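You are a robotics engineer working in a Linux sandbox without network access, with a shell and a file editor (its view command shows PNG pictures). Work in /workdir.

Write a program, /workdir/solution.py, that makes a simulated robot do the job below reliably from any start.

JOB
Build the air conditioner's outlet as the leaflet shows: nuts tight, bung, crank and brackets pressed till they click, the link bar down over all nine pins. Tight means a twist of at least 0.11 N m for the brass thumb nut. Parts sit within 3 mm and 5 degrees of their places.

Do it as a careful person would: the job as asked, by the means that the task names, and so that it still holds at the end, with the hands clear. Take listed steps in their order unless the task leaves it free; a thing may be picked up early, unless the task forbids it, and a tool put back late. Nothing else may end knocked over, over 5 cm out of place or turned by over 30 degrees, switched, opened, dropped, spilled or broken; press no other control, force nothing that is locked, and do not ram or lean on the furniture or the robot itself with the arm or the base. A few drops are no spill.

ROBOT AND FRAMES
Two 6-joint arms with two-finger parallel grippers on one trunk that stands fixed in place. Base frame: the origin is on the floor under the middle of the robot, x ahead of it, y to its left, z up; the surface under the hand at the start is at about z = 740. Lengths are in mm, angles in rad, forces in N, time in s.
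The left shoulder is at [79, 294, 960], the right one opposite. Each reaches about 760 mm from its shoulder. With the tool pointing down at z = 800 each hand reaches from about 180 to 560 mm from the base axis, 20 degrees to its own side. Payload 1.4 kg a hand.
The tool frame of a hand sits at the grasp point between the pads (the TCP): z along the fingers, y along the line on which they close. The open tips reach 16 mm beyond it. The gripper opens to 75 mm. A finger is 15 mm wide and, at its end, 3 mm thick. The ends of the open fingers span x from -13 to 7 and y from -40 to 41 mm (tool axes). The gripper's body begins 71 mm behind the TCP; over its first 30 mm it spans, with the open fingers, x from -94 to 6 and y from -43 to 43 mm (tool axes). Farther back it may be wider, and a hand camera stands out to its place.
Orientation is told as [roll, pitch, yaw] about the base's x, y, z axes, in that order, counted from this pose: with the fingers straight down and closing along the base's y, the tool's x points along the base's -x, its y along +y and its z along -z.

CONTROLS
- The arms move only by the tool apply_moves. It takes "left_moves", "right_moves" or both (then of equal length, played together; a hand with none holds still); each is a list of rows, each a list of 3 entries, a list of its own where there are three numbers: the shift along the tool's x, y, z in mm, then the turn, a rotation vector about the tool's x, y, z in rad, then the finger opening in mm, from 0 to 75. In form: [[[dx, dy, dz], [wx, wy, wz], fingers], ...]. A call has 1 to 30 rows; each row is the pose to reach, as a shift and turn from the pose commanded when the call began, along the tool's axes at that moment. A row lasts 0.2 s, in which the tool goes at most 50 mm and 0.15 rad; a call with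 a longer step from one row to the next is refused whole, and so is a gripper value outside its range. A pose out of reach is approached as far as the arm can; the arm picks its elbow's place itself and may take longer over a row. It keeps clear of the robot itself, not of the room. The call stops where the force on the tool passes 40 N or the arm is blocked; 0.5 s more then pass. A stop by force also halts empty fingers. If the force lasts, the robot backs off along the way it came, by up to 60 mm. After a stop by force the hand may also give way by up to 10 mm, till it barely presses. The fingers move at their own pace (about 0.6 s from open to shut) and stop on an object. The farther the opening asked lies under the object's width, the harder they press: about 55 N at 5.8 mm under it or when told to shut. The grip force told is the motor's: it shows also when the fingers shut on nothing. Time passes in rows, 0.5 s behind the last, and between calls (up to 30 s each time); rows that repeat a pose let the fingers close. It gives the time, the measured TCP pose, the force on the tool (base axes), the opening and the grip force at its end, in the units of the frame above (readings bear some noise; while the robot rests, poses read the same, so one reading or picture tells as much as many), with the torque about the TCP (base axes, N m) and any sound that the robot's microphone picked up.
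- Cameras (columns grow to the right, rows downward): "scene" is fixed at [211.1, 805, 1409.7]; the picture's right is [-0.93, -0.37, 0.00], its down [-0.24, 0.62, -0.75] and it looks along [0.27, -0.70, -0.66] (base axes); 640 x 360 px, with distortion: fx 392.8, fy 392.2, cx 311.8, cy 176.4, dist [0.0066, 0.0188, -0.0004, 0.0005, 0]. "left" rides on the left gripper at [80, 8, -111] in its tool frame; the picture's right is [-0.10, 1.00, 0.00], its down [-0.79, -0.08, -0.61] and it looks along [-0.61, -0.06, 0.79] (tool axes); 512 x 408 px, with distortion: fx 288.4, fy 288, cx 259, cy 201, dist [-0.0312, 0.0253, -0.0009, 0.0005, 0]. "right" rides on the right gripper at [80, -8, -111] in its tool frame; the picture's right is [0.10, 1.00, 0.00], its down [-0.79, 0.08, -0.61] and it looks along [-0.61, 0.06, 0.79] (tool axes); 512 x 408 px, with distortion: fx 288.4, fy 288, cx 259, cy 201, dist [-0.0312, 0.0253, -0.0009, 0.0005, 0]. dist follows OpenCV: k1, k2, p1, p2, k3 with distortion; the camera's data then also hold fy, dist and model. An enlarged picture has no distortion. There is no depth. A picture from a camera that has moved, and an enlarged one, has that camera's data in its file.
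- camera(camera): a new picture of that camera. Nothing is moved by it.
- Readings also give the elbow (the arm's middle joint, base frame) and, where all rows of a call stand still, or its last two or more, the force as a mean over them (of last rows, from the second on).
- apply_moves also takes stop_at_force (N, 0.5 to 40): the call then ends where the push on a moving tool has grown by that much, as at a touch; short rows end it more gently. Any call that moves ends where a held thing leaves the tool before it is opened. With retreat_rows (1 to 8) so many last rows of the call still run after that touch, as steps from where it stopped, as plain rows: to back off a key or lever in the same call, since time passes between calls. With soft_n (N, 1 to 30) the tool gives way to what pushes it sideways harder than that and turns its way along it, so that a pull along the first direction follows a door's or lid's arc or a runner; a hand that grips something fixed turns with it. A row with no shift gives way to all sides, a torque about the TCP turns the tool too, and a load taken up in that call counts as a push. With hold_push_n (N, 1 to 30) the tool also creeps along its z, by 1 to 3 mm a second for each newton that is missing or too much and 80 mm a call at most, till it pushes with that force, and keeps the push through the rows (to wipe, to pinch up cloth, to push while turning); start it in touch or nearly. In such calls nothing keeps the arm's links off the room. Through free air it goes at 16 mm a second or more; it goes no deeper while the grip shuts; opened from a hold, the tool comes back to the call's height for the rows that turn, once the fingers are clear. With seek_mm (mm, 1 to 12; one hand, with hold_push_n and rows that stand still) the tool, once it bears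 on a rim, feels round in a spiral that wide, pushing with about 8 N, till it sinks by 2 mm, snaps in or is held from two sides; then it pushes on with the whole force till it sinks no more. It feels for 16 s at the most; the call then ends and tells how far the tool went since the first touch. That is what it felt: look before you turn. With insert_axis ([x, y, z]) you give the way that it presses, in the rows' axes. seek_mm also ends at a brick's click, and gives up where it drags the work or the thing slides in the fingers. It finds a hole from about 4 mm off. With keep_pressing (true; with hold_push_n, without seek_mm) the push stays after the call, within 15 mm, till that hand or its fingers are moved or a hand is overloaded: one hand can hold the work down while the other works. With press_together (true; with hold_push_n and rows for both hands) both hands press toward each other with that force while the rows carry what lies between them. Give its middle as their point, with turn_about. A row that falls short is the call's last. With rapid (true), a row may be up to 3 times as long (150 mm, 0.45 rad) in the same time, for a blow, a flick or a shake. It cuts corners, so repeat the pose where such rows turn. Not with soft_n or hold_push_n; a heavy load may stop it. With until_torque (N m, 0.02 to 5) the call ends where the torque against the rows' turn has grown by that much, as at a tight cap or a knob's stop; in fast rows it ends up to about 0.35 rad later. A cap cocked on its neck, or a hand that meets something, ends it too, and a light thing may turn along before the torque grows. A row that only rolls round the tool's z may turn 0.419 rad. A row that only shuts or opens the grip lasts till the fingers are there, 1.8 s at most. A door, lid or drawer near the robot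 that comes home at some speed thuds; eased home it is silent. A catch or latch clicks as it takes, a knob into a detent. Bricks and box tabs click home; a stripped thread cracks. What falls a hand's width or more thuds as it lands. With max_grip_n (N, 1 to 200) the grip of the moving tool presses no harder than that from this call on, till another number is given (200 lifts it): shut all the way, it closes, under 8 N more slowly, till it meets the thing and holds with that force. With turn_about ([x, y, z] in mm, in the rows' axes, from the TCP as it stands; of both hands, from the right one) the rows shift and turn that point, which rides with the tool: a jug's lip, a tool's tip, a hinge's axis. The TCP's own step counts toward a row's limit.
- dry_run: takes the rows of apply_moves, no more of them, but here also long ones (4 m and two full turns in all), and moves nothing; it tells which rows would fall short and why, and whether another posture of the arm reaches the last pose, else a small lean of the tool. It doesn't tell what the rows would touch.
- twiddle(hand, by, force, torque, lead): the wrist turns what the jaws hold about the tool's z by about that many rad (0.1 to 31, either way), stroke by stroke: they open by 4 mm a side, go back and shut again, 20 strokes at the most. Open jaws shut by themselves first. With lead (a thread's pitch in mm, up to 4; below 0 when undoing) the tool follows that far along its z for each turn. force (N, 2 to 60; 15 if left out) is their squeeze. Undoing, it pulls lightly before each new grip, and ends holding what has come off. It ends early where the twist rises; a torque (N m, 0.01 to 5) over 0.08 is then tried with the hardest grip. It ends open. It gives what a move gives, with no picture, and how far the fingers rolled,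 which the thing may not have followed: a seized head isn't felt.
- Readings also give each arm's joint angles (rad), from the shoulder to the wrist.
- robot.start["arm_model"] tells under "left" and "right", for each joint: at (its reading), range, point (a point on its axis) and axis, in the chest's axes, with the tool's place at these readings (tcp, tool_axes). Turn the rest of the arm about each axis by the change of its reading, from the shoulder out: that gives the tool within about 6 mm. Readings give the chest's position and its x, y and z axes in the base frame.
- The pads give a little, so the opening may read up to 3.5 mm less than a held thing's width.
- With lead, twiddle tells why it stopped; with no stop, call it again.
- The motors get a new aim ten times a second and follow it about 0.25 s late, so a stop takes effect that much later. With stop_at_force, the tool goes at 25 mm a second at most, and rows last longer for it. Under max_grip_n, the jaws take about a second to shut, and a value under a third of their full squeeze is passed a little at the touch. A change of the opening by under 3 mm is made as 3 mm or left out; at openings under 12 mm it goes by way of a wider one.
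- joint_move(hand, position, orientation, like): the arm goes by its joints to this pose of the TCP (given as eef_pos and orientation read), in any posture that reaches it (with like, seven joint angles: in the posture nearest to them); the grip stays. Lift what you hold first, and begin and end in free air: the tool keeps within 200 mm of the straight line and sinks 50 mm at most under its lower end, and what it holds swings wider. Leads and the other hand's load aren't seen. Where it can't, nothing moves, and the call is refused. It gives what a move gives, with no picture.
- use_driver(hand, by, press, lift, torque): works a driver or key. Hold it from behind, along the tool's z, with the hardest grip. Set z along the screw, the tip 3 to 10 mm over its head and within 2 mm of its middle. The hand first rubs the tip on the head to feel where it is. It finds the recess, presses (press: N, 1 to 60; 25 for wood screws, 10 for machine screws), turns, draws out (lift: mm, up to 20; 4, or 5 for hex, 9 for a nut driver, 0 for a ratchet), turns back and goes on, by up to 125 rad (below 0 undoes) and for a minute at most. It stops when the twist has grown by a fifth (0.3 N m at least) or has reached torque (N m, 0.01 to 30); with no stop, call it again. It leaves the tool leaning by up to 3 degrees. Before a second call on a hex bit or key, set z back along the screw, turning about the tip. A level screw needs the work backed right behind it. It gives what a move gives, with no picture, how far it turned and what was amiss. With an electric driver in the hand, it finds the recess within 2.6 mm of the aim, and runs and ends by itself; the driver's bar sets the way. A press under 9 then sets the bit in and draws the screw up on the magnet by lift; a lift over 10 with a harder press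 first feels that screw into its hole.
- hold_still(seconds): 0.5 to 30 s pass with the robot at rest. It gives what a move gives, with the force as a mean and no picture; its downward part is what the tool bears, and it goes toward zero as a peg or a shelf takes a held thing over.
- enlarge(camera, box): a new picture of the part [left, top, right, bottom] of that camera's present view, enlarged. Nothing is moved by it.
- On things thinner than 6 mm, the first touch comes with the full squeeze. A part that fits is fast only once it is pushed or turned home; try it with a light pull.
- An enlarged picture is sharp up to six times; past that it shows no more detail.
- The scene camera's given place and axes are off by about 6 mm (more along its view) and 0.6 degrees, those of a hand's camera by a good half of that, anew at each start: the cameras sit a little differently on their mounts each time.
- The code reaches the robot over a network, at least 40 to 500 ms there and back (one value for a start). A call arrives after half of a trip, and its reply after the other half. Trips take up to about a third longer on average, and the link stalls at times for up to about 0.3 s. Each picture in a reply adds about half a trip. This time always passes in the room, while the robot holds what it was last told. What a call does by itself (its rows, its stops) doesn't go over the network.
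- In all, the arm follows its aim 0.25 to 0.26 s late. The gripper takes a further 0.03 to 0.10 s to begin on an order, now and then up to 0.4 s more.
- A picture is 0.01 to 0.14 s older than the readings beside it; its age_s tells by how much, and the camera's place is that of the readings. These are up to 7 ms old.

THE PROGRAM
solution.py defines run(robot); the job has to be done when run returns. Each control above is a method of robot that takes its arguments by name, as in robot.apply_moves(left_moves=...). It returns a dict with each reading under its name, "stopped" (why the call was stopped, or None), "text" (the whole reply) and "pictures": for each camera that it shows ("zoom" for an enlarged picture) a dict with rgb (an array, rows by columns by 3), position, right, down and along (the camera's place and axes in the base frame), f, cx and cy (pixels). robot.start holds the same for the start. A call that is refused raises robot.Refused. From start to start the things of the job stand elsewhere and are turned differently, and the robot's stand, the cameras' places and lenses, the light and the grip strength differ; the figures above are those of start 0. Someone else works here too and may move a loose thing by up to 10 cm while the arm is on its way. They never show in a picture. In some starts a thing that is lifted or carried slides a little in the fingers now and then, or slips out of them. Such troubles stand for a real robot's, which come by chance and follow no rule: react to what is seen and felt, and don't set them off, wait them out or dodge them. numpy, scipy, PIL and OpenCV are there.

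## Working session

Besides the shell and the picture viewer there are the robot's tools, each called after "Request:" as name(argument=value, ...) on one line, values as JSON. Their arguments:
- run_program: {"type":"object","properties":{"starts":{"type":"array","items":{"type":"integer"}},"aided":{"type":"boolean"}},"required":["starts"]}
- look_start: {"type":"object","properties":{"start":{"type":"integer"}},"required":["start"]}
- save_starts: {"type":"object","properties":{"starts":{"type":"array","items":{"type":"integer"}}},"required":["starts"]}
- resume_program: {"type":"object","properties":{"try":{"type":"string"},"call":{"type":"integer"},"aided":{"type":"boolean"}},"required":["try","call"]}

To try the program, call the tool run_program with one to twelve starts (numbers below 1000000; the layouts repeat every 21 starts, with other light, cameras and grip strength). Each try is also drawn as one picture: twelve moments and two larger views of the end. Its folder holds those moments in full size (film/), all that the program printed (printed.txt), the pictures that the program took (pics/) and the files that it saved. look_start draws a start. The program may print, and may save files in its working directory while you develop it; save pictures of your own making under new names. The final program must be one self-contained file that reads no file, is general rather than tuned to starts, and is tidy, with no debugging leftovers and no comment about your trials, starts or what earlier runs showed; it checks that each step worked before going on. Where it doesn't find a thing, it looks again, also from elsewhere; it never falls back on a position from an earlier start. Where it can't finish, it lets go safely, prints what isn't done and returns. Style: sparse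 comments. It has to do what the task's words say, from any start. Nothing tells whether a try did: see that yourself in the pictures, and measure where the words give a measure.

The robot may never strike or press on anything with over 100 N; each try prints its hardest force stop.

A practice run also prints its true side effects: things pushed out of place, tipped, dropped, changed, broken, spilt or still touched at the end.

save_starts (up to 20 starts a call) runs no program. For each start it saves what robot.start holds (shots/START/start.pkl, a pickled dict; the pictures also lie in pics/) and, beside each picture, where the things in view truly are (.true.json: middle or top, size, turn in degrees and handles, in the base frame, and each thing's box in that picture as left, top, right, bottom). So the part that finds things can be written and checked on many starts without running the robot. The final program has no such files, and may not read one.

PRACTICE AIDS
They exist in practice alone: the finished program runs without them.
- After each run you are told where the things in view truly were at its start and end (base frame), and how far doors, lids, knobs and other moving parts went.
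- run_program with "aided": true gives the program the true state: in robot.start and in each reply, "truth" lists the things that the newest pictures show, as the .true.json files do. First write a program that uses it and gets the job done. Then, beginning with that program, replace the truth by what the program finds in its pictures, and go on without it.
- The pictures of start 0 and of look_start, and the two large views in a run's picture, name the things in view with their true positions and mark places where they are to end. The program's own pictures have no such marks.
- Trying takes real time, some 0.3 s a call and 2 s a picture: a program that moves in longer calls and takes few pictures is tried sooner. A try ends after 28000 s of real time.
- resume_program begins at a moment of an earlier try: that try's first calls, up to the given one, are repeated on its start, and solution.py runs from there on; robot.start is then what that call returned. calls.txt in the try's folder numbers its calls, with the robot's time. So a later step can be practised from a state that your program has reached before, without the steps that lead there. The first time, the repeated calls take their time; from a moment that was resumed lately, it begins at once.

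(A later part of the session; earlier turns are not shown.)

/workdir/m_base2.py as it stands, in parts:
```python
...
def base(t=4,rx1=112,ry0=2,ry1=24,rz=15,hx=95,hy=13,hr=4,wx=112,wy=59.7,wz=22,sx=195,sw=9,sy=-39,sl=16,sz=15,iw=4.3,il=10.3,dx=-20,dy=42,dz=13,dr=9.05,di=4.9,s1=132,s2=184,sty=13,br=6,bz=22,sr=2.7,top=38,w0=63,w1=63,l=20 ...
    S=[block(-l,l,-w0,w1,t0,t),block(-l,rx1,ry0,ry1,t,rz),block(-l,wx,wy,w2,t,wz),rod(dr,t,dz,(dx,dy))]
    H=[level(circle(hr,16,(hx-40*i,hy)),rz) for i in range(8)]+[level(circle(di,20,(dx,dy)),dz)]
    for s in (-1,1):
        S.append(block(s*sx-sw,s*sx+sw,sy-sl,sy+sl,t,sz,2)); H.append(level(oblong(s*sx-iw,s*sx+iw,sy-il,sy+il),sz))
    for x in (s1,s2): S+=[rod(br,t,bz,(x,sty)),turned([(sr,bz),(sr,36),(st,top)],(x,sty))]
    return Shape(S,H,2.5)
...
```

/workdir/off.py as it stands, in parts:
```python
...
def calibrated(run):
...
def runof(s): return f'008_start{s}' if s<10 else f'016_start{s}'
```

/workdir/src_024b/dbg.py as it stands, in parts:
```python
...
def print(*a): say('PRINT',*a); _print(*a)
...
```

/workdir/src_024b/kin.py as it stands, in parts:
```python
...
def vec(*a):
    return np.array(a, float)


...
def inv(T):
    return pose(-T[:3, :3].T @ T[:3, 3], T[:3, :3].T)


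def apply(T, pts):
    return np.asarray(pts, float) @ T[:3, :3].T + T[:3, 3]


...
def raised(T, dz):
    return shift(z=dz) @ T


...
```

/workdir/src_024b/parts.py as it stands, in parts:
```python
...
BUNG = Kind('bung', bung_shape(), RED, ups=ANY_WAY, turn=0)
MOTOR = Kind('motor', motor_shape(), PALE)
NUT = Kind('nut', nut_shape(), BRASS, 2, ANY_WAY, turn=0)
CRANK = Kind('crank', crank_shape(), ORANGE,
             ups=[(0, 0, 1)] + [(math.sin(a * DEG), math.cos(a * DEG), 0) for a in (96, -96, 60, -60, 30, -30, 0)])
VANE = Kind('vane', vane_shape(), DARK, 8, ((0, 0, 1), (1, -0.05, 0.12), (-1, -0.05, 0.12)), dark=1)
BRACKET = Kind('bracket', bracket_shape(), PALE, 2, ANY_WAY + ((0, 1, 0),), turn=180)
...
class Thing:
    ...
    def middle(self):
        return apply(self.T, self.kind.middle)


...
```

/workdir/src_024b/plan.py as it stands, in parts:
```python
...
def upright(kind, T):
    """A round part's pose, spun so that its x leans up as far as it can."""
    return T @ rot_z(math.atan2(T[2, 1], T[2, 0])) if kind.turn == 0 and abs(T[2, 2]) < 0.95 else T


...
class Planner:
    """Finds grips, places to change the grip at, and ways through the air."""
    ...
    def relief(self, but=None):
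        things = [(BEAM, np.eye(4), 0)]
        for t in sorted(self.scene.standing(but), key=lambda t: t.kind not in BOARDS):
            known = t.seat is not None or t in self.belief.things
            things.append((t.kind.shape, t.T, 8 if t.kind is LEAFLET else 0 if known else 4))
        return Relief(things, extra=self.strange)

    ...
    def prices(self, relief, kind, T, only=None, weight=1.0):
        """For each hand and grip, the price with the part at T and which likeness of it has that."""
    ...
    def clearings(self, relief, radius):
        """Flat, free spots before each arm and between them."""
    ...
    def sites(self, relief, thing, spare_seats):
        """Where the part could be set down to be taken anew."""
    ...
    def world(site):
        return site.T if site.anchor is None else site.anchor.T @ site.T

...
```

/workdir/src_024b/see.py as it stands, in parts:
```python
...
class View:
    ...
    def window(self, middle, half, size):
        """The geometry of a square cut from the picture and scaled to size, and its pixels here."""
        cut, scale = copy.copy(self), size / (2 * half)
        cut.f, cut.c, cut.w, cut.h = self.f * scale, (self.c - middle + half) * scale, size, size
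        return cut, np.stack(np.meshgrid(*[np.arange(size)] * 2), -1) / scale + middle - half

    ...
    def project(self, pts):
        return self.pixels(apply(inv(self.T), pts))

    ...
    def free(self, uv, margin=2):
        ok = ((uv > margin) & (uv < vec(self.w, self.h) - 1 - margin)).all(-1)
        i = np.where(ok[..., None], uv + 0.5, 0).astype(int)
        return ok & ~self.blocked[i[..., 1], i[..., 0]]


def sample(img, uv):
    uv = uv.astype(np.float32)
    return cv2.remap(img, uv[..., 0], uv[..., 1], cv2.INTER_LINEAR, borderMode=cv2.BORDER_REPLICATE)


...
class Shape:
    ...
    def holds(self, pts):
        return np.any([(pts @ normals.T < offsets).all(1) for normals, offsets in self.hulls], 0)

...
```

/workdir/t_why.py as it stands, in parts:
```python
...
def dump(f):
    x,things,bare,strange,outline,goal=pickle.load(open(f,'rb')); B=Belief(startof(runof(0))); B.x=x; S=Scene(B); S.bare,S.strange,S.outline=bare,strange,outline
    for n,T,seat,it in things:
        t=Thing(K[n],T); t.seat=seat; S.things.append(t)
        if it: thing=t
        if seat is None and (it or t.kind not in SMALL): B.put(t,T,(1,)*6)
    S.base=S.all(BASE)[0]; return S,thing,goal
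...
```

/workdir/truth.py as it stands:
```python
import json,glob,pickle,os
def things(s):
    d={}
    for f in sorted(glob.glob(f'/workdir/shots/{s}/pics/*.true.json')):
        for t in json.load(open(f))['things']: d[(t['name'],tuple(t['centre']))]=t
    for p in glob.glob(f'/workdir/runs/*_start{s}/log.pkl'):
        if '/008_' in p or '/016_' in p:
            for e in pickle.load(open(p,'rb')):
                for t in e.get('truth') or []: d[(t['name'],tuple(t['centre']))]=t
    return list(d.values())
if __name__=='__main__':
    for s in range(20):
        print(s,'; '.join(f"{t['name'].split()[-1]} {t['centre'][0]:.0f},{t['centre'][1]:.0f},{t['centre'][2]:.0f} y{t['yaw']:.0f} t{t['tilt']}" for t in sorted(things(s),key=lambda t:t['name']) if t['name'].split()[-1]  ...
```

```bash
cd /workdir; cat src/see.py
```

```text
# ---------------------------------------------------------------- pictures and edge models

class View:
    """An undistorted picture; T is where its camera is thought to be."""

    def __init__(self, picture, T):
        img = np.ascontiguousarray(picture['rgb'])
        self.f = vec(picture['f'], picture.get('fy', picture['f']))
        self.c = vec(picture['cx'], picture['cy']) - 0.5
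        if picture.get('dist') is not None:
            K = np.array([[self.f[0], 0, self.c[0]], [0, self.f[1], self.c[1]], [0, 0, 1]])
            mx, my = cv2.initUndistortRectifyMap(K, np.array(picture['dist'], float), None, K,
                                                 img.shape[1::-1], cv2.CV_32FC1)
            img = cv2.remap(img, mx, my, cv2.INTER_CUBIC, borderMode=cv2.BORDER_REPLICATE)
        self.raw = img
        self.img = cv2.GaussianBlur(img.astype(np.float32), (0, 0), 0.8)
        self.h, self.w = img.shape[:2]
        self.T = T
        self.blocked = np.zeros((self.h, self.w), bool)
        self.colours = self.load = self._grain = None

    def grain(self):
        """The edges' directions as doubled angles, nearly regardless of their contrast."""
        if self._grain is None:
            gx, gy = (cv2.Sobel(self.img, cv2.CV_32F, *d, scale=1 / 8) for d in ((1, 0), (0, 1)))
            xx, yy, xy = (gx * gx).mean(2), (gy * gy).mean(2), (gx * gy).mean(2)
            self._grain = np.dstack([xx - yy, 2 * xy]) / (xx + yy + 9)[..., None]
        return self._grain * ~self.blocked[..., None]

    def window(self, middle, half, size):
        """The geometry of a square cut from the picture and scaled to size, and its pixels here."""
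        cut, scale = copy.copy(self), size / (2 * half)
        cut.f, cut.c, cut.w, cut.h = self.f * scale, (self.c - middle + half) * scale, size, size
        return cut, np.stack(np.meshgrid(*[np.arange(size)] * 2), -1) / scale + middle - half

    def pixels(self, local):
        return local[..., :2] / np.maximum(local[..., 2:], 1.0) * self.f + self.c

    def project(self, pts):
        return self.pixels(apply(inv(self.T), pts))

    def on_plane(self, uv, z):
        d = (np.asarray(uv, float) - self.c) / self.f
        d = np.concatenate([d, np.ones(d.shape[:-1] + (1,))], -1) @ self.T[:3, :3].T
        return self.T[:3, 3] + d * ((z - self.T[2, 3]) / np.minimum(d[..., 2:], -0.02))

    def free(self, uv, margin=2):
        ok = ((uv > margin) & (uv < vec(self.w, self.h) - 1 - margin)).all(-1)
        i = np.where(ok[..., None], uv + 0.5, 0).astype(int)
        return ok & ~self.blocked[i[..., 1], i[..., 0]]


def sample(img, uv):
    uv = uv.astype(np.float32)
    return cv2.remap(img, uv[..., 0], uv[..., 1], cv2.INTER_LINEAR, borderMode=cv2.BORDER_REPLICATE)


def circle(r, n=24, at=(0, 0)):
    a = np.arange(n) * 2 * math.pi / n
    return np.stack([np.cos(a), np.sin(a)], 1) * r + at


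def oblong(x0, x1, y0, y1, r=0.0):
    if r == 0:
        return np.array([[x1, y1], [x0, y1], [x0, y0], [x1, y0]], float)
    mids = [(x1 - r, y1 - r), (x0 + r, y1 - r), (x0 + r, y0 + r), (x1 - r, y0 + r)]
    a = np.arange(5) * math.pi / 8
    return np.concatenate([np.stack([np.cos(a + k * math.pi / 2), np.sin(a + k * math.pi / 2)], 1) * r + m
                           for k, m in enumerate(mids)])


def level(outline, z):
    return np.column_stack([outline, np.full(len(outline), float(z))])


def slab(outline, z0, z1):
    return [level(outline, z0), level(outline, z1)]


def block(x0, x1, y0, y1, z0, z1, r=0.0):
    return slab(oblong(x0, x1, y0, y1, r), z0, z1)


def turned(profile, at=(0, 0), n=24):
    return [level(circle(r, n, at), z) for r, z in profile]


def rod(r, z0, z1, at=(0, 0)):
    return turned([(r, z0), (r, z1)], at)


def moved(T, rings):
    return [apply(T, r) for r in rings]


class Shape:
    """Convex solids, each a stack of rings, and the rims of holes in them."""

    def __init__(self, solids, holes=(), step=2.0):
        self.solids = solids
        self.hulls = []
        edges = []
        for rings in solids:
            rings = np.array(rings)
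            nxt = np.roll(rings, -1, 1)
            side = np.cross(nxt[1:] - rings[:-1], rings[1:] - nxt[:-1])
            side /= np.linalg.norm(side, axis=2, keepdims=True) + 1e-12
            top = unit(np.cross(rings[-1], nxt[-1]).sum(0))
            foot = -unit(np.cross(rings[0], nxt[0]).sum(0))
            n = rings.shape[1]
            faces = np.concatenate([np.tile(foot, (1, n, 1)), side, np.tile(top, (1, n, 1))])
            normals = np.vstack([side.reshape(-1, 3), top, foot])
            self.hulls.append((normals, (rings.reshape(-1, 3) @ normals.T).max(0)))
            for a, b, n1, n2 in ((rings, nxt, faces[:-1], faces[1:]),
                                 (rings[:-1], rings[1:], side, np.roll(side, 1, 1))):
                e = np.concatenate([a, b, n1, n2], 2).reshape(-1, 12)
                edges.append(np.column_stack([e, np.zeros(len(e))]))
        for rim in holes:
            nxt = np.roll(rim, -1, 0)
            n = np.tile(unit(np.cross(rim, nxt).sum(0)), (len(rim), 1))
            edges.append(np.column_stack([rim, nxt, n, n, np.ones(len(rim))]))
        self.edges = E = np.vstack(edges)
        length = np.linalg.norm(E[:, 3:6] - E[:, :3], axis=1)
        count = np.where(length > 0.15, np.ceil(length / step), 0).astype(int)
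        self.of = k = np.repeat(np.arange(len(E)), count)
        self.at = (np.arange(len(k)) - np.repeat(np.cumsum(count) - count, count) + 0.5) / count[k]
        self.tangent = (E[k, 3:6] - E[k, :3]) / length[k, None]
        self.points = E[k, :3] + self.at[:, None] * (E[k, 3:6] - E[k, :3])
        self.length = length[k] / count[k]
        self.n1, self.n2, self.rim = E[k, 6:9], E[k, 9:12], E[k, 12] > 0
        self.crease = (self.n1 * self.n2).sum(1) < 0.85
        self.corners = np.vstack([np.vstack(r) for r in solids])
        flush = np.zeros(len(k), bool)
        for a, b in ((self.n1, self.n2), (self.n2, self.n1)):
            beyond = self.points + 0.3 * (b - a * (a * b).sum(1, keepdims=True))
            flush |= self.crease & self.holds(beyond - 0.07 * a) & ~self.holds(beyond + 0.07 * a)
        self.keep(~flush)

    def holds(self, pts):
        return np.any([(pts @ normals.T < offsets).all(1) for normals, offsets in self.hulls], 0)

    def keep(self, which):
        for name in ('of', 'at', 'tangent', 'points', 'length', 'n1', 'n2', 'rim', 'crease'):
            setattr(self, name, getattr(self, name)[which])

    def hides(self, pts, eye, skin=0.12):
        hidden = np.zeros(len(pts), bool)
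        for normals, offsets in self.hulls:
            a = pts @ normals.T - offsets + skin
            b = eye @ normals.T - offsets + skin
            t = a / np.where(np.abs(a - b) < 1e-9, 1e-9, a - b)
            enter = np.where(a > 0, np.where(b > 0, 2, t), 0).max(1)
            leave = np.where((b > 0) & (a <= 0), t, 1).min(1)
            hidden |= enter < leave
        return hidden

    def seen(self, eye, outline=False):
        """The edge points that show from eye."""
        ray = eye - self.points
        f1, f2 = (self.n1 * ray).sum(1) > 0, (self.n2 * ray).sum(1) > 0
        k = np.flatnonzero((f1 != f2) | (f1 & (self.rim | (self.crease & (not outline)))))
        out = (self.n1[k] + self.n2[k]) * 0.15
        return k[~self.hides(self.points[k] + out, eye)], f1 != f2


def disc(r):
    return cv2.getStructuringElement(cv2.MORPH_ELLIPSE, (2 * int(r) + 1,) * 2)


def silhouette(solids, view, T, grow=0, floor=-1e9):
    m = np.zeros((view.h, view.w), np.uint8)
    C = inv(view.T)
    for rings in solids:
        local = apply(C, np.maximum(apply(T, np.vstack(rings)), (-1e9, -1e9, floor)))
        if local[:, 2].min() > 10:
            uv = np.clip(view.pixels(local), -8000, 8000)
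            cv2.fillConvexPoly(m, cv2.convexHull(np.round(uv * 16).astype(np.int32)), 1, shift=4)
    return (cv2.dilate(m, disc(grow)) if grow else m) > 0


def edge_points(shape, view, T, outline=False, screens=()):
    """Visible edge points with their pixels and outward normals in the picture."""
    C = inv(view.T) @ T
    eye = inv(C)[:3, 3]
    k, contour = shape.seen(eye, outline)
    P = apply(C, shape.points[k])
    uv = view.pixels(P)
    keep = view.free(uv) & (P[:, 2] > 30)
    for other, To in screens:
        if keep.any():
            keep[keep] = ~other.hides(apply(inv(To) @ T, shape.points[k[keep]]),
                                      apply(inv(To), view.T[:3, 3]), -0.6)
    k, P, uv = k[keep], P[keep], uv[keep]
    t = view.pixels(P + 0.1 * shape.tangent[k] @ C[:3, :3].T) - uv
    size = np.linalg.norm(t, axis=1) + 1e-9
    n = np.stack([t[:, 1], -t[:, 0]], 1) / size[:, None]
    out = np.where(shape.rim[k, None], np.cross(shape.tangent[k], shape.n1[k]), shape.n1[k] + shape.n2[k])
    n *= np.where(((view.pixels(P + 0.1 * out @ C[:3, :3].T) - uv) * n).sum(1) < 0, -1, 1)[:, None]
    return k, uv, n, size * 10 * shape.length[k], contour[k]


def edge_search(img, uv, n, reach, sign):
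    """Offset along n to the likeliest edge, and its strength; sign > 0 asks for darker inside."""
    s = np.arange(-math.ceil(reach) - 2, math.ceil(reach) + 3.0)
    t = np.stack([-n[:, 1], n[:, 0]], 1)
    line = uv[:, None] + s[None, :, None] * n[:, None]
    prof = sum(sample(img, line + d * t[:, None]) for d in (-1.2, 0, 1.2)).reshape(len(uv), len(s), -1) / 3
    g = (prof[:, 2:] - prof[:, :-2]) / 2
    mag = np.sqrt((g * g).mean(2))
    mag = np.where(g.sum(2) * sign[:, None] < 0, 0, mag)
    mid = mag[:, 1:-1]
    peak = (mid >= mag[:, :-2]) & (mid > mag[:, 2:])
    worth = peak * mid / (mid + 6.0) * np.exp(-0.5 * (s[2:-2] / (0.7 * reach)) ** 2)
    j = worth.argmax(1)
    i = np.arange(len(uv))
    a, b, c = mag[i, j], mag[i, j + 1], mag[i, j + 2]
    return s[j + 2] + np.clip(0.5 * (a - c) / np.minimum(a - 2 * b + c, -1e-6), -0.5, 0.5), b * (worth[i, j] > 0)


class Fit:
    """A pose with its covariance (in the pivot's axes) and the share of edges that agree."""

    def __init__(self, T, cov, score, amount):
        self.T, self.cov, self.score, self.amount = T, cov, score, amount


def fit(shape, views, T0, sigma, pivot=None, reaches=(12, 8, 5, 3, 2), outline=False, dark=0,
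        screens=(), start=None):
    """Refines T0 on the pictures' edges; sigma is how far it may be off, in the pivot's axes."""
    P = np.eye(4) if pivot is None else pivot
    sigma = np.asarray(sigma, float)
    prior = np.diag(1 / (sigma * vec(1, 1, 1, DEG, DEG, DEG)) ** 2) if sigma.ndim == 1 else np.linalg.inv(sigma)
    T, H, score, amount = (T0 if start is None else start), prior, 0.0, 0.0
    pts = apply(inv(P), shape.points)
    for reach in reaches:
        found = []
        for view in views:
            k, uv, n, length, contour = edge_points(shape, view, T, outline, screens)
            if len(k):
                sign = np.where(shape.rim[k], 1 if dark <= 0 else -1, dark * contour)
                d, g = edge_search(view.img, uv, n, reach, sign)
                found.append((view, k, uv + d[:, None] * n, n, np.minimum(length / 6, 1), g, contour | shape.rim[k]))
        if not found:
            return Fit(T, np.linalg.inv(prior), 0.0, 0.0)
        for spread in (0.6 * reach, 0.4 * reach, 0.25 * reach):
            H, b = prior.copy(), -prior @ log(inv(T0 @ P) @ T @ P)
            agree = amount = 0.0
            for view, k, target, n, share, g, sure in found:
                C = inv(view.T) @ T @ P
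                X = apply(C, pts[k])
                r = ((target - view.pixels(X)) * n).sum(1)
                a = n * view.f / X[:, 2:]
                a = np.column_stack([a, -(a * X[:, :2]).sum(1) / X[:, 2]]) @ C[:3, :3]
                J = np.column_stack([a, np.cross(pts[k], a)])
                w = share * g * g / (g * g + 9) / (1 + (r / spread) ** 2) ** 2 / max(spread, 0.7) ** 2
                H += J.T @ (J * w[:, None])
                b += J.T @ (w * r)
                agree += (share * sure * (np.abs(r) < 1.5) * (g > 1.5)).sum()
                amount += (share * sure).sum()
            T = T @ P @ exp(np.linalg.solve(H, b)) @ inv(P)
            score = agree / max(amount, 1e-6)
    return Fit(T, np.linalg.inv(H), score, amount)


def slides(view, uv, n, weight, spread, blur):
    """The shifts in the picture at which these edges find most of their like."""
    far = int(min(3.5 * math.sqrt(np.linalg.eigvalsh(spread)[1]), 200))
    grain = np.pad(cv2.GaussianBlur(view.grain(), (0, 0), blur), ((far, far), (far, far), (0, 0)))
    corner = np.round(uv).astype(int)
    angle = np.column_stack([n[:, 0] ** 2 - n[:, 1] ** 2, 2 * n[:, 0] * n[:, 1]])
    lo = corner.min(0)
    stencil = np.zeros(tuple(np.ptp(corner, axis=0)[::-1] + 1) + (2,), np.float32)
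    np.add.at(stencil, tuple((corner - lo).T[::-1]), angle * (weight / weight.sum())[:, None])
    window = grain[lo[1]:lo[1] + len(stencil) + 2 * far, lo[0]:lo[0] + stencil.shape[1] + 2 * far]
    worth = cv2.matchTemplate(np.ascontiguousarray(window, np.float32), stencil, cv2.TM_CCORR)
    d = np.stack(np.meshgrid(*[np.arange(-far, far + 1.0)] * 2), -1)
    worth *= np.exp(-np.einsum('abi,ij,abj->ab', d, np.linalg.inv(spread), d) / 40).astype(np.float32)
    peaks = np.argwhere((worth == cv2.dilate(worth, disc(4))) & (worth >= 0.6 * worth.max()))
    return [d[p] for p in sorted(map(tuple, peaks), key=lambda p: -worth[p])[:4]]


def locate(shape, view, T, cov, pivot, tint=None, **how):
    """Like fit, but searches as far as cov allows; tint marks the pixels of the shape's colour."""
    def edges(T):
        return edge_points(shape, view, T, how.get('outline', False), how.get('screens', ()))

    def worth(found):
        share = 1.0
        if tint is not None:
            k, uv, n, length, contour = edges(found.T)
            if contour.any():
                inner = (uv - 2.5 * n)[None, contour]
                share = 0.5 + 0.5 * np.average(sample(tint.astype(np.float32), inner)[0], weights=length[contour] + 1e-6)
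        return found.score * found.amount ** 0.3 * share

    best, most = Fit(T, cov, 0.0, 0.0), 0.0
    draws = np.random.default_rng(0).standard_normal((4, 6)) @ np.linalg.cholesky(cov).T
    for draw in [np.zeros(6)] + [s * d for d in draws for s in (1, -1)]:
        guess = T @ pivot @ exp(draw) @ inv(pivot)
        k, uv, n, length, contour = edges(guess)
        if len(k) < 8:
            break
        C = inv(view.T) @ guess @ pivot
        pts = apply(inv(pivot), shape.points[k])
        A = np.stack([(view.pixels(apply(C @ exp(d), pts)) - uv) / d.sum() for d in np.diag(0.01 * MM_DEG)], 2)
        mean = A.mean(0)
        spread = mean @ cov @ mean.T + np.eye(2)
        rest = math.sqrt(np.einsum('pik,kl,pil->p', A - mean, cov, A - mean).mean())
        reach = min(max(2.0 * rest + 2.5, 4.0), 22.0)
        reaches = [reach] + [r for r in (15, 10, 7, 4.5) if r < 0.8 * reach] + [3, 2]
        shifts = []
        if spread.trace() > 4:
            shifts = slides(view, uv, n, length * np.where(contour | shape.rim[k], 1, 0.4), spread, min(1 + 0.6 * rest, 6))
        for d in shifts + [np.zeros(2)] * all(np.hypot(*d) > 3 for d in shifts):
            start = guess @ pivot @ exp(cov @ mean.T @ np.linalg.solve(spread, d)) @ inv(pivot)
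            found = fit(shape, [view], T, cov, pivot, reaches, start=start, **how)
            found.worth = worth(found)
            if found.worth > most:
                best, most = found, found.worth
        if best.score > 0.88 or rest < 3:
            break
    return best
```

```bash
cd /workdir; cat off.py | head -40; cp -r src src_before_025; (python t_scene.py > /tmp/ts.txt 2>&1; ) & sleep 1; grep -B14 -A6 "left the tool" runs/022_start16/out.txt | cut -c1-170; grep -B6 -A2 "left the tool" runs/022_start12/out.txt runs/018_start1/out.txt -h | cut -c1-170
```

```text
from dev import *
from truth import things
import time
def prep(run):
    L=load(run); told={}
    for e in L:
        h=e['hand']; v=e['view']; v.hand=h
        if h not in told: told[h]=inv(read_pose(h,e['read']))@campose(e['pic'])
        v.read=campose(e['pic'])@inv(told[h]); v.q=read_joints(h,e['read']); v.opening=e['read'][h+'_opening']
    return L
def startof(run): return pickle.load(open('/workdir/shots/%s/start.pkl'%run.split('start')[1],'rb'))
def block_view(B,v):
    v.T=B.mount(v.hand); v.blocked=silhouette(gripper_solids(v.opening),v,np.eye(4),3)
def calibrated(run):
    L=prep(run); B=Belief(startof(run))
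    for h in SIDE: B.match_fingers(h,[e['view'] for e in L if e['hand']==h and e['name'] in('g75','gz75','gz20')])
    tr=[t for t in L[0]['truth'] if t['name']=='air outlet base'][0]; base=Thing(BASE); B.put(base,pose(tr['centre'][:2]+[740])@rot_z(tr['yaw']*DEG),(1,1,.2,.05,.05,1))
    V=[e['view'] for e in L if e['name'] in('base','survey')]
    for v in V:
        block_view(B,v); B.move_to(v.hand,v.q); f=B.match(v,base)
        if f.amount>10 and f.score>.5: B.accept(v,f)
    for v in V: v.T=B.camera(v)
    return B,base,V,L
def mosaic(V,z=745,x0=150,x1=850,y0=-560,y1=640,k=1):
    ys,xs=np.meshgrid(np.arange(y1,y0,-1/k),np.arange(x1,x0,-1/k)); P=np.stack([xs,ys,0*xs+z],-1)
    best=np.zeros(xs.shape); im=np.zeros(xs.shape+(3,),np.uint8)
    for v in V:
        uv=v.project(P); r=v.T[:3,3]-P; w=(r[...,2]/np.linalg.norm(r,axis=2))*v.free(uv)*(apply(inv(v.T),P)[...,2]>30)
        m=w>best; im[m]=sample(v.raw,uv)[m]; best=np.maximum(best,w)
    return im[:,:,::-1].copy()
if __name__=='__main__':
    mont([mosaic(calibrated(r)[2]) for r in sys.argv[1:]],1,'v/a.png')
def pic(run,name):
    P=json.load(open(f'/workdir/runs/{run}/pics/{name}.json')); P['rgb']=cv2.imread(f'/workdir/runs/{run}/pics/{name}.png')[:,:,::-1]; return P
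def runof(s): return f'008_start{s}' if s<10 else f'016_start{s}'
 389 c124  measure bracket [195.6 -39.1   4.1] [ 0.  -1.4  0.2] ray [-4.   0.   9.1] base [516.8  69.8] -89.6
 389 c124    misfit [ 0.7 -0.5] [ 0.6 -0.1] F []
 389 c124 FITTED bracket True base [516.8  69.8 739.6] y-90 t0
 389 c124 FIT louvre [  0.  -39.   27.5] cpu127
 397 c126       trim [ 0.4  0.5 -0.8] 0.2
 402 c127       trim [-0.6 -0.5  0.1] 0.1
 402 c127     v80 see base 0.98/154 s2 [-1.4 -1.5 -0.3 -0.1  0.1 -0. ] 
 402 c127     v80 see louvre 0.99/106 s0 [ 0.6  0.4 -0.4 -0.  -0.   0.2] 
 402 c127  carry louvre left w42.0 cost2.5 from [389.5  68.9 769.2] y90 t2 to [477.3  69.2 776.6] y91 t0 base
 407 c128       trim [0.4 0.3 0.4] 0.1
 407 c128     v81 see louvre 1.00/88 s7 [-1.3  1.   1.3 -0.2  0.4 -0.4] 
 409 c129       trim [ 0.   0.5 -0.4] 0.3
 409 c129     v82 see louvre 1.00/87 s0 [ 0.3  0.1  0.2 -0.  -0.   0.1] 
 412 c130     v83 see louvre 1.00/87 s1 [ 0.4  0.1 -0.1 -0.  -0.1  0.1] 
 416 c133     ! l F [ 2.4 -1.5 -0.7] M [0.0, -0.01, 0.04] z808.2 w 3.6 stopped in row 5 (left hand): the held thing left the tool; the commanded pose is now the measured 
 416 c133     v84 held louvre 0.43/69 s7 [ 0.1  0.4  0.1 -0.2 -2.5  3.2] BAD
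 416 c133     v84 held louvre 1.00/69 s34 [-0.2  3.3  2.5 -2.7 -2.4  0.5] 
 420 c135 PRINT again: the arm was stopped
 424 c137       trim [-1.1  0.2  0.2] 0.4
 424 c137     v85 see base 0.99/187 s1 [-0.8 -0.9 -0.2 -0.1  0.1 -0.1] 
 424 c137     v85 see louvre 0.91/104 s10 [-9.7  0.4 -4.9  0.4  1.3 -0.1] 
 496 c125       trim [ 0.5 -0.1 -0. ] 0.2
 496 c125     v106 see vane 0.79/107 s6 [-0.2 -1.9  0.9  0.1  0.3 -0.4] 
 500 c126     v107 see vane 0.81/128 s2 [ 0.4 -1.1  0.5  0.2  0.1 -0.3] 
 506 c129     v108 held vane 0.76/52 s0 [ 0.1 -0.1 -0.1 -0.1 -0.3  0.2] 
 506 c129  picked inhand [ 0.5 -0.1 -0.1  0.  -0.1  0.4]
 506 c129  place w 1.9 50.2
 510 c130     ! l F [ 1.8 -1.1  1.1] M [-0.04, 0.05, -0.01] z836.5 w 0.0 stopped in row 12 (left hand): the held thing left the tool; the commanded pose is now the measur
 510 c130     v109 held vane 0.02/54 s0 [ 0.   0.  -0.   0.  -0.3 -0.1] BAD
 510 c130     v109 held vane 0.12/64 s2 [ 6.9  0.5  1.1 -0.2  4.5  0.5] BAD
--
 234 c130  carry crank left w28.1 cost12.0 from [303.1 446.7 773.2] y129 t45 to [322.4 398.  794.9] y150 t45 table
 242 c133     v58 see crank 0.85/85 s2 [-0.7  1.6  0.1  0.2 -0.5  0.2] 
 245 c135     v59 see crank 0.80/62 s1 [-0.4  0.6  0.4  0.  -0.2  0. ] 
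 249 c137     v60 see crank 0.59/28 s7 [ 0.   1.  -0.2 -1.4 -0.2 -0.4] 
 256 c142     v61 held crank 0.71/130 s14 [ 2.  -0.  -3.1 -2.7 -1.   1.5] 
 256 c142  place w 25.4 54.9 inhand [ 4.5 -0.7  4.7 -1.4 -1.6  1.6]
 259 c143     ! l F [ 0.3 -0.2 -0.1] M [0.01, 0.0, -0.03] z842.1 w 0.0 stopped in row 5 (left hand): the held thing left the tool; the commanded pose is now the measured 
 259 c144     v62 held crank 0.09/111 s3 [-0.2  0.   0.3  1.1 -0.   0.6] BAD
 259 c144     v62 held crank 0.22/108 s5 [ 5.4 -1.3 -0.6  1.   6.7 -0.3] BAD
```

```bash
cd /workdir; cat > /tmp/w20.py <<'E'
import sys; sys.path.insert(0,'/workdir')
from t_why import *
S,t,g=dump('runs/024_start20/nogrip54.pkl'); P=Planner(S); P.grips=GR
rel=P.relief(t); now=upright(t.kind,t.T); print(now.round(2))
first,_=P.prices(rel,t.kind,now); last,_=P.prices(rel,t.kind,raised(S.base.T@g,-1.5),weight=4)
print(np.isfinite(first).sum(1),np.isfinite(last).sum(1),(np.isfinite(first)&np.isfinite(last)).sum())
G=GR[t.kind].G
for h in range(2):
    print('first',[(round(math.degrees(math.atan2(G[i][0,2],-G[i][2,2]))),round(first[h,i],1)) for i in np.flatnonzero(np.isfinite(first[h]))])
    print('last',[(round(math.degrees(math.atan2(G[i][0,2],-G[i][2,2]))),round(last[h,i],1)) for i in np.flatnonzero(np.isfinite(last[h]))])
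print(P.clearings(rel,0.6*t.kind.radius+4)); ss=P.sites(rel,t,()); print(len(ss))
for s in ss[:30:3]:
    c,_=P.prices(rel,t.kind,P.world(s)); print(P.world(s)[:3,3].round(),P.world(s)[2,:3].round(1),np.isfinite(c).sum(1),(np.isfinite(c)&np.isfinite(first)).sum(),(np.isfinite(c)&np.isfinite(last)).sum())
E
python /tmp/w20.py
```

```text
[[   0.     -0.29    0.96  604.63]
 [  -0.     -0.96   -0.29 -222.83]
 [   1.      0.     -0.    748.69]
 [   0.      0.      0.      1.  ]]
[ 0 14] [15  3] 0
first []
last [(-10, np.float64(2.1)), (20, np.float64(0.9)), (30, np.float64(2.0)), (40, np.float64(3.5)), (45, np.float64(5.1)), (-20, np.float64(2.2)), (-20, np.float64(2.2)), (-10, np.float64(2.0)), (-10, np.float64(1.4)), (20, np.float64(0.9)), (20, np.float64(0.9)), (30, np.float64(2.0)), (40, np.float64(3.5)), (45, np.float64(5.1)), (50, np.float64(6.1))]
first [(110, np.float64(1.0)), (120, np.float64(0.5)), (120, np.float64(0.5)), (130, np.float64(1.6)), (130, np.float64(0.9)), (135, np.float64(1.8)), (135, np.float64(1.8)), (110, np.float64(1.0)), (120, np.float64(0.5)), (120, np.float64(0.5)), (130, np.float64(0.9)), (130, np.float64(0.9)), (135, np.float64(1.8)), (135, np.float64(1.8))]
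last [(45, np.float64(5.3)), (45, np.float64(5.3)), (50, np.float64(6.1))]
[array([284., 260., 740.]), array([ 328., -304.,  740.]), array([500.  , 248.  , 743.88]), array([ 380., -288.,  740.]), array([264.,  76., 740.]), array([ 264., -140.,  740.]), array([500.  ,  68.  , 743.83]), array([492.  , -64.  , 743.79])]
104
[284. 260. 740.] [0. 0. 1.] [56 22] 0 17
[289. 268. 748.] [1. 0. 0.] [41 16] 0 0
[276. 265. 748.] [1. 0. 0.] [14  0] 0 0
[279. 252. 748.] [1. 0. 0.] [46 14] 10 0
[292. 255. 748.] [1. 0. 0.] [14  0] 0 0
[ 336. -299.  748.] [1. 0. 0.] [ 0 28] 0 0
[ 323. -296.  748.] [1. 0. 0.] [ 8 60] 14 0
[ 320. -309.  748.] [1. 0. 0.] [ 0 34] 12 0
[ 333. -312.  748.] [1. 0. 0.] [10 59] 0 0
[509. 248. 752.] [1. 0. 0.] [24  0] 0 0
```

```bash
cd /workdir; cat > /tmp/rest.py <<'E'
import sys; sys.path.insert(0,'/workdir')
from off import *
from scipy.spatial import ConvexHull
rng=np.random.default_rng(0)
for k in (VANE,CRANK,BUNG,NUT,BRACKET,MOTOR):
    p=rng.uniform(k.low,k.high,(200000,3)); com=p[k.shape.holds(p)].mean(0); H=ConvexHull(k.shape.corners); out={}
    for s,e in zip(H.simplices,H.equations):
        n=e[:3]; h=-(e[3]+n@com); foot=com+h*n; A=k.shape.corners[s]
        w=np.linalg.lstsq(np.vstack([A.T,np.ones(3)]),np.append(foot,1),rcond=None)[0]
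        if w.min()>-0.02: out[tuple((-n).round(2))]=(round(h,1),round((k.middle@-n-(k.shape.corners@-n).min()),1))
    L=sorted(out.items(),key=lambda x:x[1])
    if not k.turn: L=list({round(a[2],2):(a,b) for a,b in L}.values())
    print(k.name,com.round(1),[(list(map(float,a)),list(map(float,b))) for a,b in L[:14]])
E
python /tmp/rest.py; grep -h "examine vane" runs/024_start{26,27,37}/out.txt | grep -v " t[0-9] " | head -20; cat /tmp/ts.txt
```

```text
vane [ 0.   0.7 29.8] [([-0.98, 0.13, -0.15], [6.3, 5.4]), ([0.98, 0.13, -0.15], [6.3, 5.4]), ([0.0, -1.0, 0.01], [20.7, 23.1]), ([0.0, 0.51, -0.86], [24.0, 19.6]), ([0.0, 1.0, -0.0], [25.6, 23.2]), ([-0.0, -0.55, 0.84], [26.0, 30.4]), ([0.0, 0.58, 0.82], [26.3, 28.0]), ([-0.0, 0.82, 0.57], [27.0, 27.2]), ([0.0, 0.9, -0.44], [27.2, 23.5]), ([0.0, -0.0, 1.0], [29.8, 33.5])]
crank [ 0.   2.3 20.2] [([-0.99, -0.1, -0.0], [6.2, 5.7]), ([0.99, -0.1, 0.0], [6.2, 5.7]), ([0.13, 0.99, 0.0], [8.8, 13.9]), ([-0.13, 0.99, -0.0], [8.8, 13.9]), ([-0.0, -0.89, 0.46], [13.0, 9.6]), ([-0.17, 0.42, -0.89], [17.1, 16.8]), ([0.17, 0.42, -0.89], [17.1, 16.8]), ([-0.06, 0.43, -0.9], [17.1, 16.9]), ([0.06, 0.43, -0.9], [17.1, 16.9]), ([0.0, 0.0, 1.0], [20.2, 23.0])]
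bung [ 0.  -0.  11.3] [([0.0, 0.0, -1.0], [7.3, 9.3]), ([-0.92, -0.38, -0.0], [8.4, 8.4]), ([-0.53, -0.7, 0.48], [9.2, 8.3]), ([-0.0, 0.0, 1.0], [11.3, 9.3])]
nut [ 0.  -0.   8.1] [([0.0, -0.0, -1.0], [5.9, 7.0]), ([-0.0, 0.0, 1.0], [8.1, 7.0]), ([0.61, -0.79, 0.0], [9.9, 9.8]), ([0.79, -0.1, 0.6], [9.9, 9.2])]
bracket [-0. -0. 18.] [([-1.0, -0.0, -0.0], [5.9, 5.9]), ([1.0, -0.0, 0.0], [5.9, 5.9]), ([0.0, -1.0, -0.0], [15.0, 15.0]), ([0.0, 1.0, -0.0], [15.0, 15.0]), ([-0.0, -0.87, 0.49], [16.9, 16.6]), ([0.0, 0.87, 0.49], [16.9, 16.6]), ([0.0, 0.0, -1.0], [17.0, 17.5]), ([-0.0, -0.0, 1.0], [18.0, 17.5]), ([0.0, -0.71, -0.71], [21.1, 21.5]), ([0.0, 0.71, -0.71], [21.1, 21.5])]
motor [ 0.  -0.  10.2] [([-0.0, -0.0, 1.0], [10.2, 15.6]), ([0.13, 0.99, -0.0], [14.0, 14.0]), ([-0.13, 0.99, 0.0], [14.0, 14.0]), ([0.13, -0.99, 0.0], [14.0, 14.0]), ([-0.13, -0.99, -0.0], [14.0, 14.0]), ([-0.27, 0.96, 0.0], [14.1, 14.1]), ([0.25, -0.97, -0.0], [14.1, 14.1]), ([0.25, 0.97, 0.0], [14.1, 14.1]), ([-0.27, -0.96, -0.0], [14.1, 14.1]), ([-0.09, 0.69, -0.72], [16.3, 12.5]), ([0.09, 0.69, -0.72], [16.3, 12.5]), ([-0.18, 0.67, -0.72], [16.4, 12.5]), ([-0.18, -0.67, -0.72], [16.4, 12.5]), ([0.17, -0.67, -0.72], [16.4, 12.5])]
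1610 c860   examine vane False [487.6 480.8 747.8] y-144 t83 w1.00
1658 c888   examine vane False [234.2 222.4 747.8] y56 t83 w1.17
1663 c891   examine vane True [235.  225.6 750.9] y-152 t83 w1.16
1668 c894   examine vane False [235.  225.6 750.9] y-152 t83 w1.16
1674 c897   examine vane True [235.7 225.7 749.7] y-145 t82 w0.97
1449 c788   examine vane False [665.5 209.  747.5] y5 t83 w1.15
1454 c791   examine vane False [665.5 209.  747.5] y5 t83 w1.15
0 24s off [1. 3.] bg1.54 nt1.38 ck1.30 bt1.35 mr1.68 ve1.27 be0.94 lt0.92 rk0.90 vk0.81 pk0.96 lr0.89 le0.95 | 
1 28s off [ 1. -3.] bg1.44 nt1.53 ck1.41 bt1.34 mr1.32 ve1.31 be0.94 lt0.94 rk0.73 vk0.85 pk0.90 lr0.90 le0.94 | motor@[591.0, -148.0, 755.0] e[-0.  1.  0.] tilt 0 dy 180 w1.32
2 51s off [-0.  0.] bg1.56 nt1.34 ck1.41 bt1.31 mr1.42 ve1.27 be0.90 lt0.88 rk0.87 vk0.86 pk0.85 lr0.76 le0.90 | vane@[507.0, 312.0, 778.0] e[-2.  0.  1.] tilt 0 dy 13 w1.44
3 22s off [ 1. -0.] bg1.54 nt1.26 ck1.46 bt1.35 mr1.13 ve1.35 be0.93 lt0.87 rk0.88 vk0.86 pk0.96 lr0.87 le0.93 | motor@[704.0, -170.0, 755.0] e[-0. -1. -0.] tilt 1 dy 179 w1.13; nut@[507.0, -401.0, 749.0] e[-2.  0. -2.] tilt 0 dy 0 w1.26
4 24s off [-1.  2.] bg1.56 nt1.51 ck1.42 bt1.43 mr1.59 ve1.14 be0.84 lt0.87 rk0.88 vk0.82 pk0.85 lr0.93 le0.94 | vane@[338.0, 255.0, 778.0] e[ 2. -1. 10.] tilt 1 dy -0 w1.14
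5 23s off [ 2. -2.] bg1.60 nt1.41 ck1.44 bt1.34 mr1.38 ve0.91 be0.94 lt0.93 rk0.81 vk0.79 pk0.93 lr0.88 le0.91 | vane@[201.0, 201.0, 774.0] e[50. 57.  1.] tilt 0 dy -73 w1.44; motor@[296.0, -328.0, 755.0] e[ 0. -0.  1.] tilt 0 dy -180 w1.38
6 21s off [ 1. -3.] bg1.44 nt1.49 ck1.27 bt1.36 mr1.26 ve1.36 be0.94 lt0.91 rk0.82 vk0.95 pk0.95 lr0.83 le0.93 | motor@[627.0, -125.0, 755.0] e[0. 0. 0.] tilt 0 dy 180 w1.26; nut@[391.0, -251.0, 747.0] e[ 1. -0. 15.] tilt 0 dy 0 w1.56
7 24s off [-1.  0.] bg1.62 nt1.34 ck1.38 bt1.34 mr1.71 ve1.32 be0.93 lt0.93 rk0.85 vk0.79 pk0.93 lr0.86 le0.93 | nut@[435.0, -279.0, 749.0] e[ 1. -1. -2.] tilt 0 dy 0 w1.34
8 24s off [2. 1.] bg1.57 nt1.43 ck1.32 bt1.30 mr1.40 ve1.28 be0.95 lt0.91 rk0.72 vk0.87 pk0.92 lr0.78 le0.93 | 
```

```bash
cd /workdir; cat > /tmp/crop.py <<'E'
import sys; sys.path.insert(0,'/workdir')
from off import *
ims=[]
for s,name,p in ((3,'nut',(507,-401,749)),(7,'nut',(435,-279,749)),(6,'nut',(391,-251,747)),(19,'bung',None),(4,'bracket',None)):
    th=[t for t in things(s) if name in t['name']]; print(s,[(t['centre'],t['tilt'],t.get('size')) for t in th])
    if p is None: p=min(th,key=lambda t:-t['tilt'])['centre']
    B,base,V,L=calibrated(runof(s)); p=vec(*p)
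    V=sorted([v for v in V if v.free(v.project(p),20)],key=lambda v:np.linalg.norm(v.T[:3,3]-p))[:3]; row=[]
    for v in V:
        c=v.project(p); r=28*v.f[0]/apply(inv(v.T),p)[2]; cut,uv=v.window(c,r,200); row.append(sample(v.raw,uv)[:,:,::-1])
    row+=[np.zeros_like(row[0])]*(3-len(row)); ims.append(np.vstack(row))
cv2.imwrite('v/a.jpg',np.hstack(ims))
E
python /tmp/crop.py; tail -n +10 /tmp/ts.txt | cut -c1-400
```

```text
3 [([329.0, -150.0, 747.0], 0, [20.0, 20.0, 14.0]), ([507.0, -401.0, 749.0], 90, [20.0, 20.0, 14.0])]
7 [([435.0, -279.0, 749.0], 90, [20.0, 20.0, 14.0]), ([685.0, -258.0, 747.0], 0, [20.0, 20.0, 14.0])]
6 [([391.0, -251.0, 747.0], 0, [20.0, 20.0, 14.0]), ([385.0, -410.0, 747.0], 0, [20.0, 20.0, 14.0])]
19 [([497.0, -248.0, 752.0], 90, [17.0, 17.0, 18.0])]
4 [([492.0, -350.0, 762.0], 3, [12.0, 30.0, 35.0])]
9 25s off [-0.  3.] bg1.52 nt1.38 ck1.34 bt1.39 mr1.18 ve1.29 be0.95 lt0.92 rk0.88 vk0.77 pk0.87 lr0.88 le0.93 | 
10 26s off [3. 0.] bg1.56 nt1.54 ck1.28 bt1.46 mr1.47 ve1.24 be0.95 lt0.92 rk0.85 vk0.88 pk0.76 lr0.80 le0.91 | nut@[242.0, -399.0, 762.0] e[-14.  -6. -15.] tilt 0 dy 0 w1.58
```

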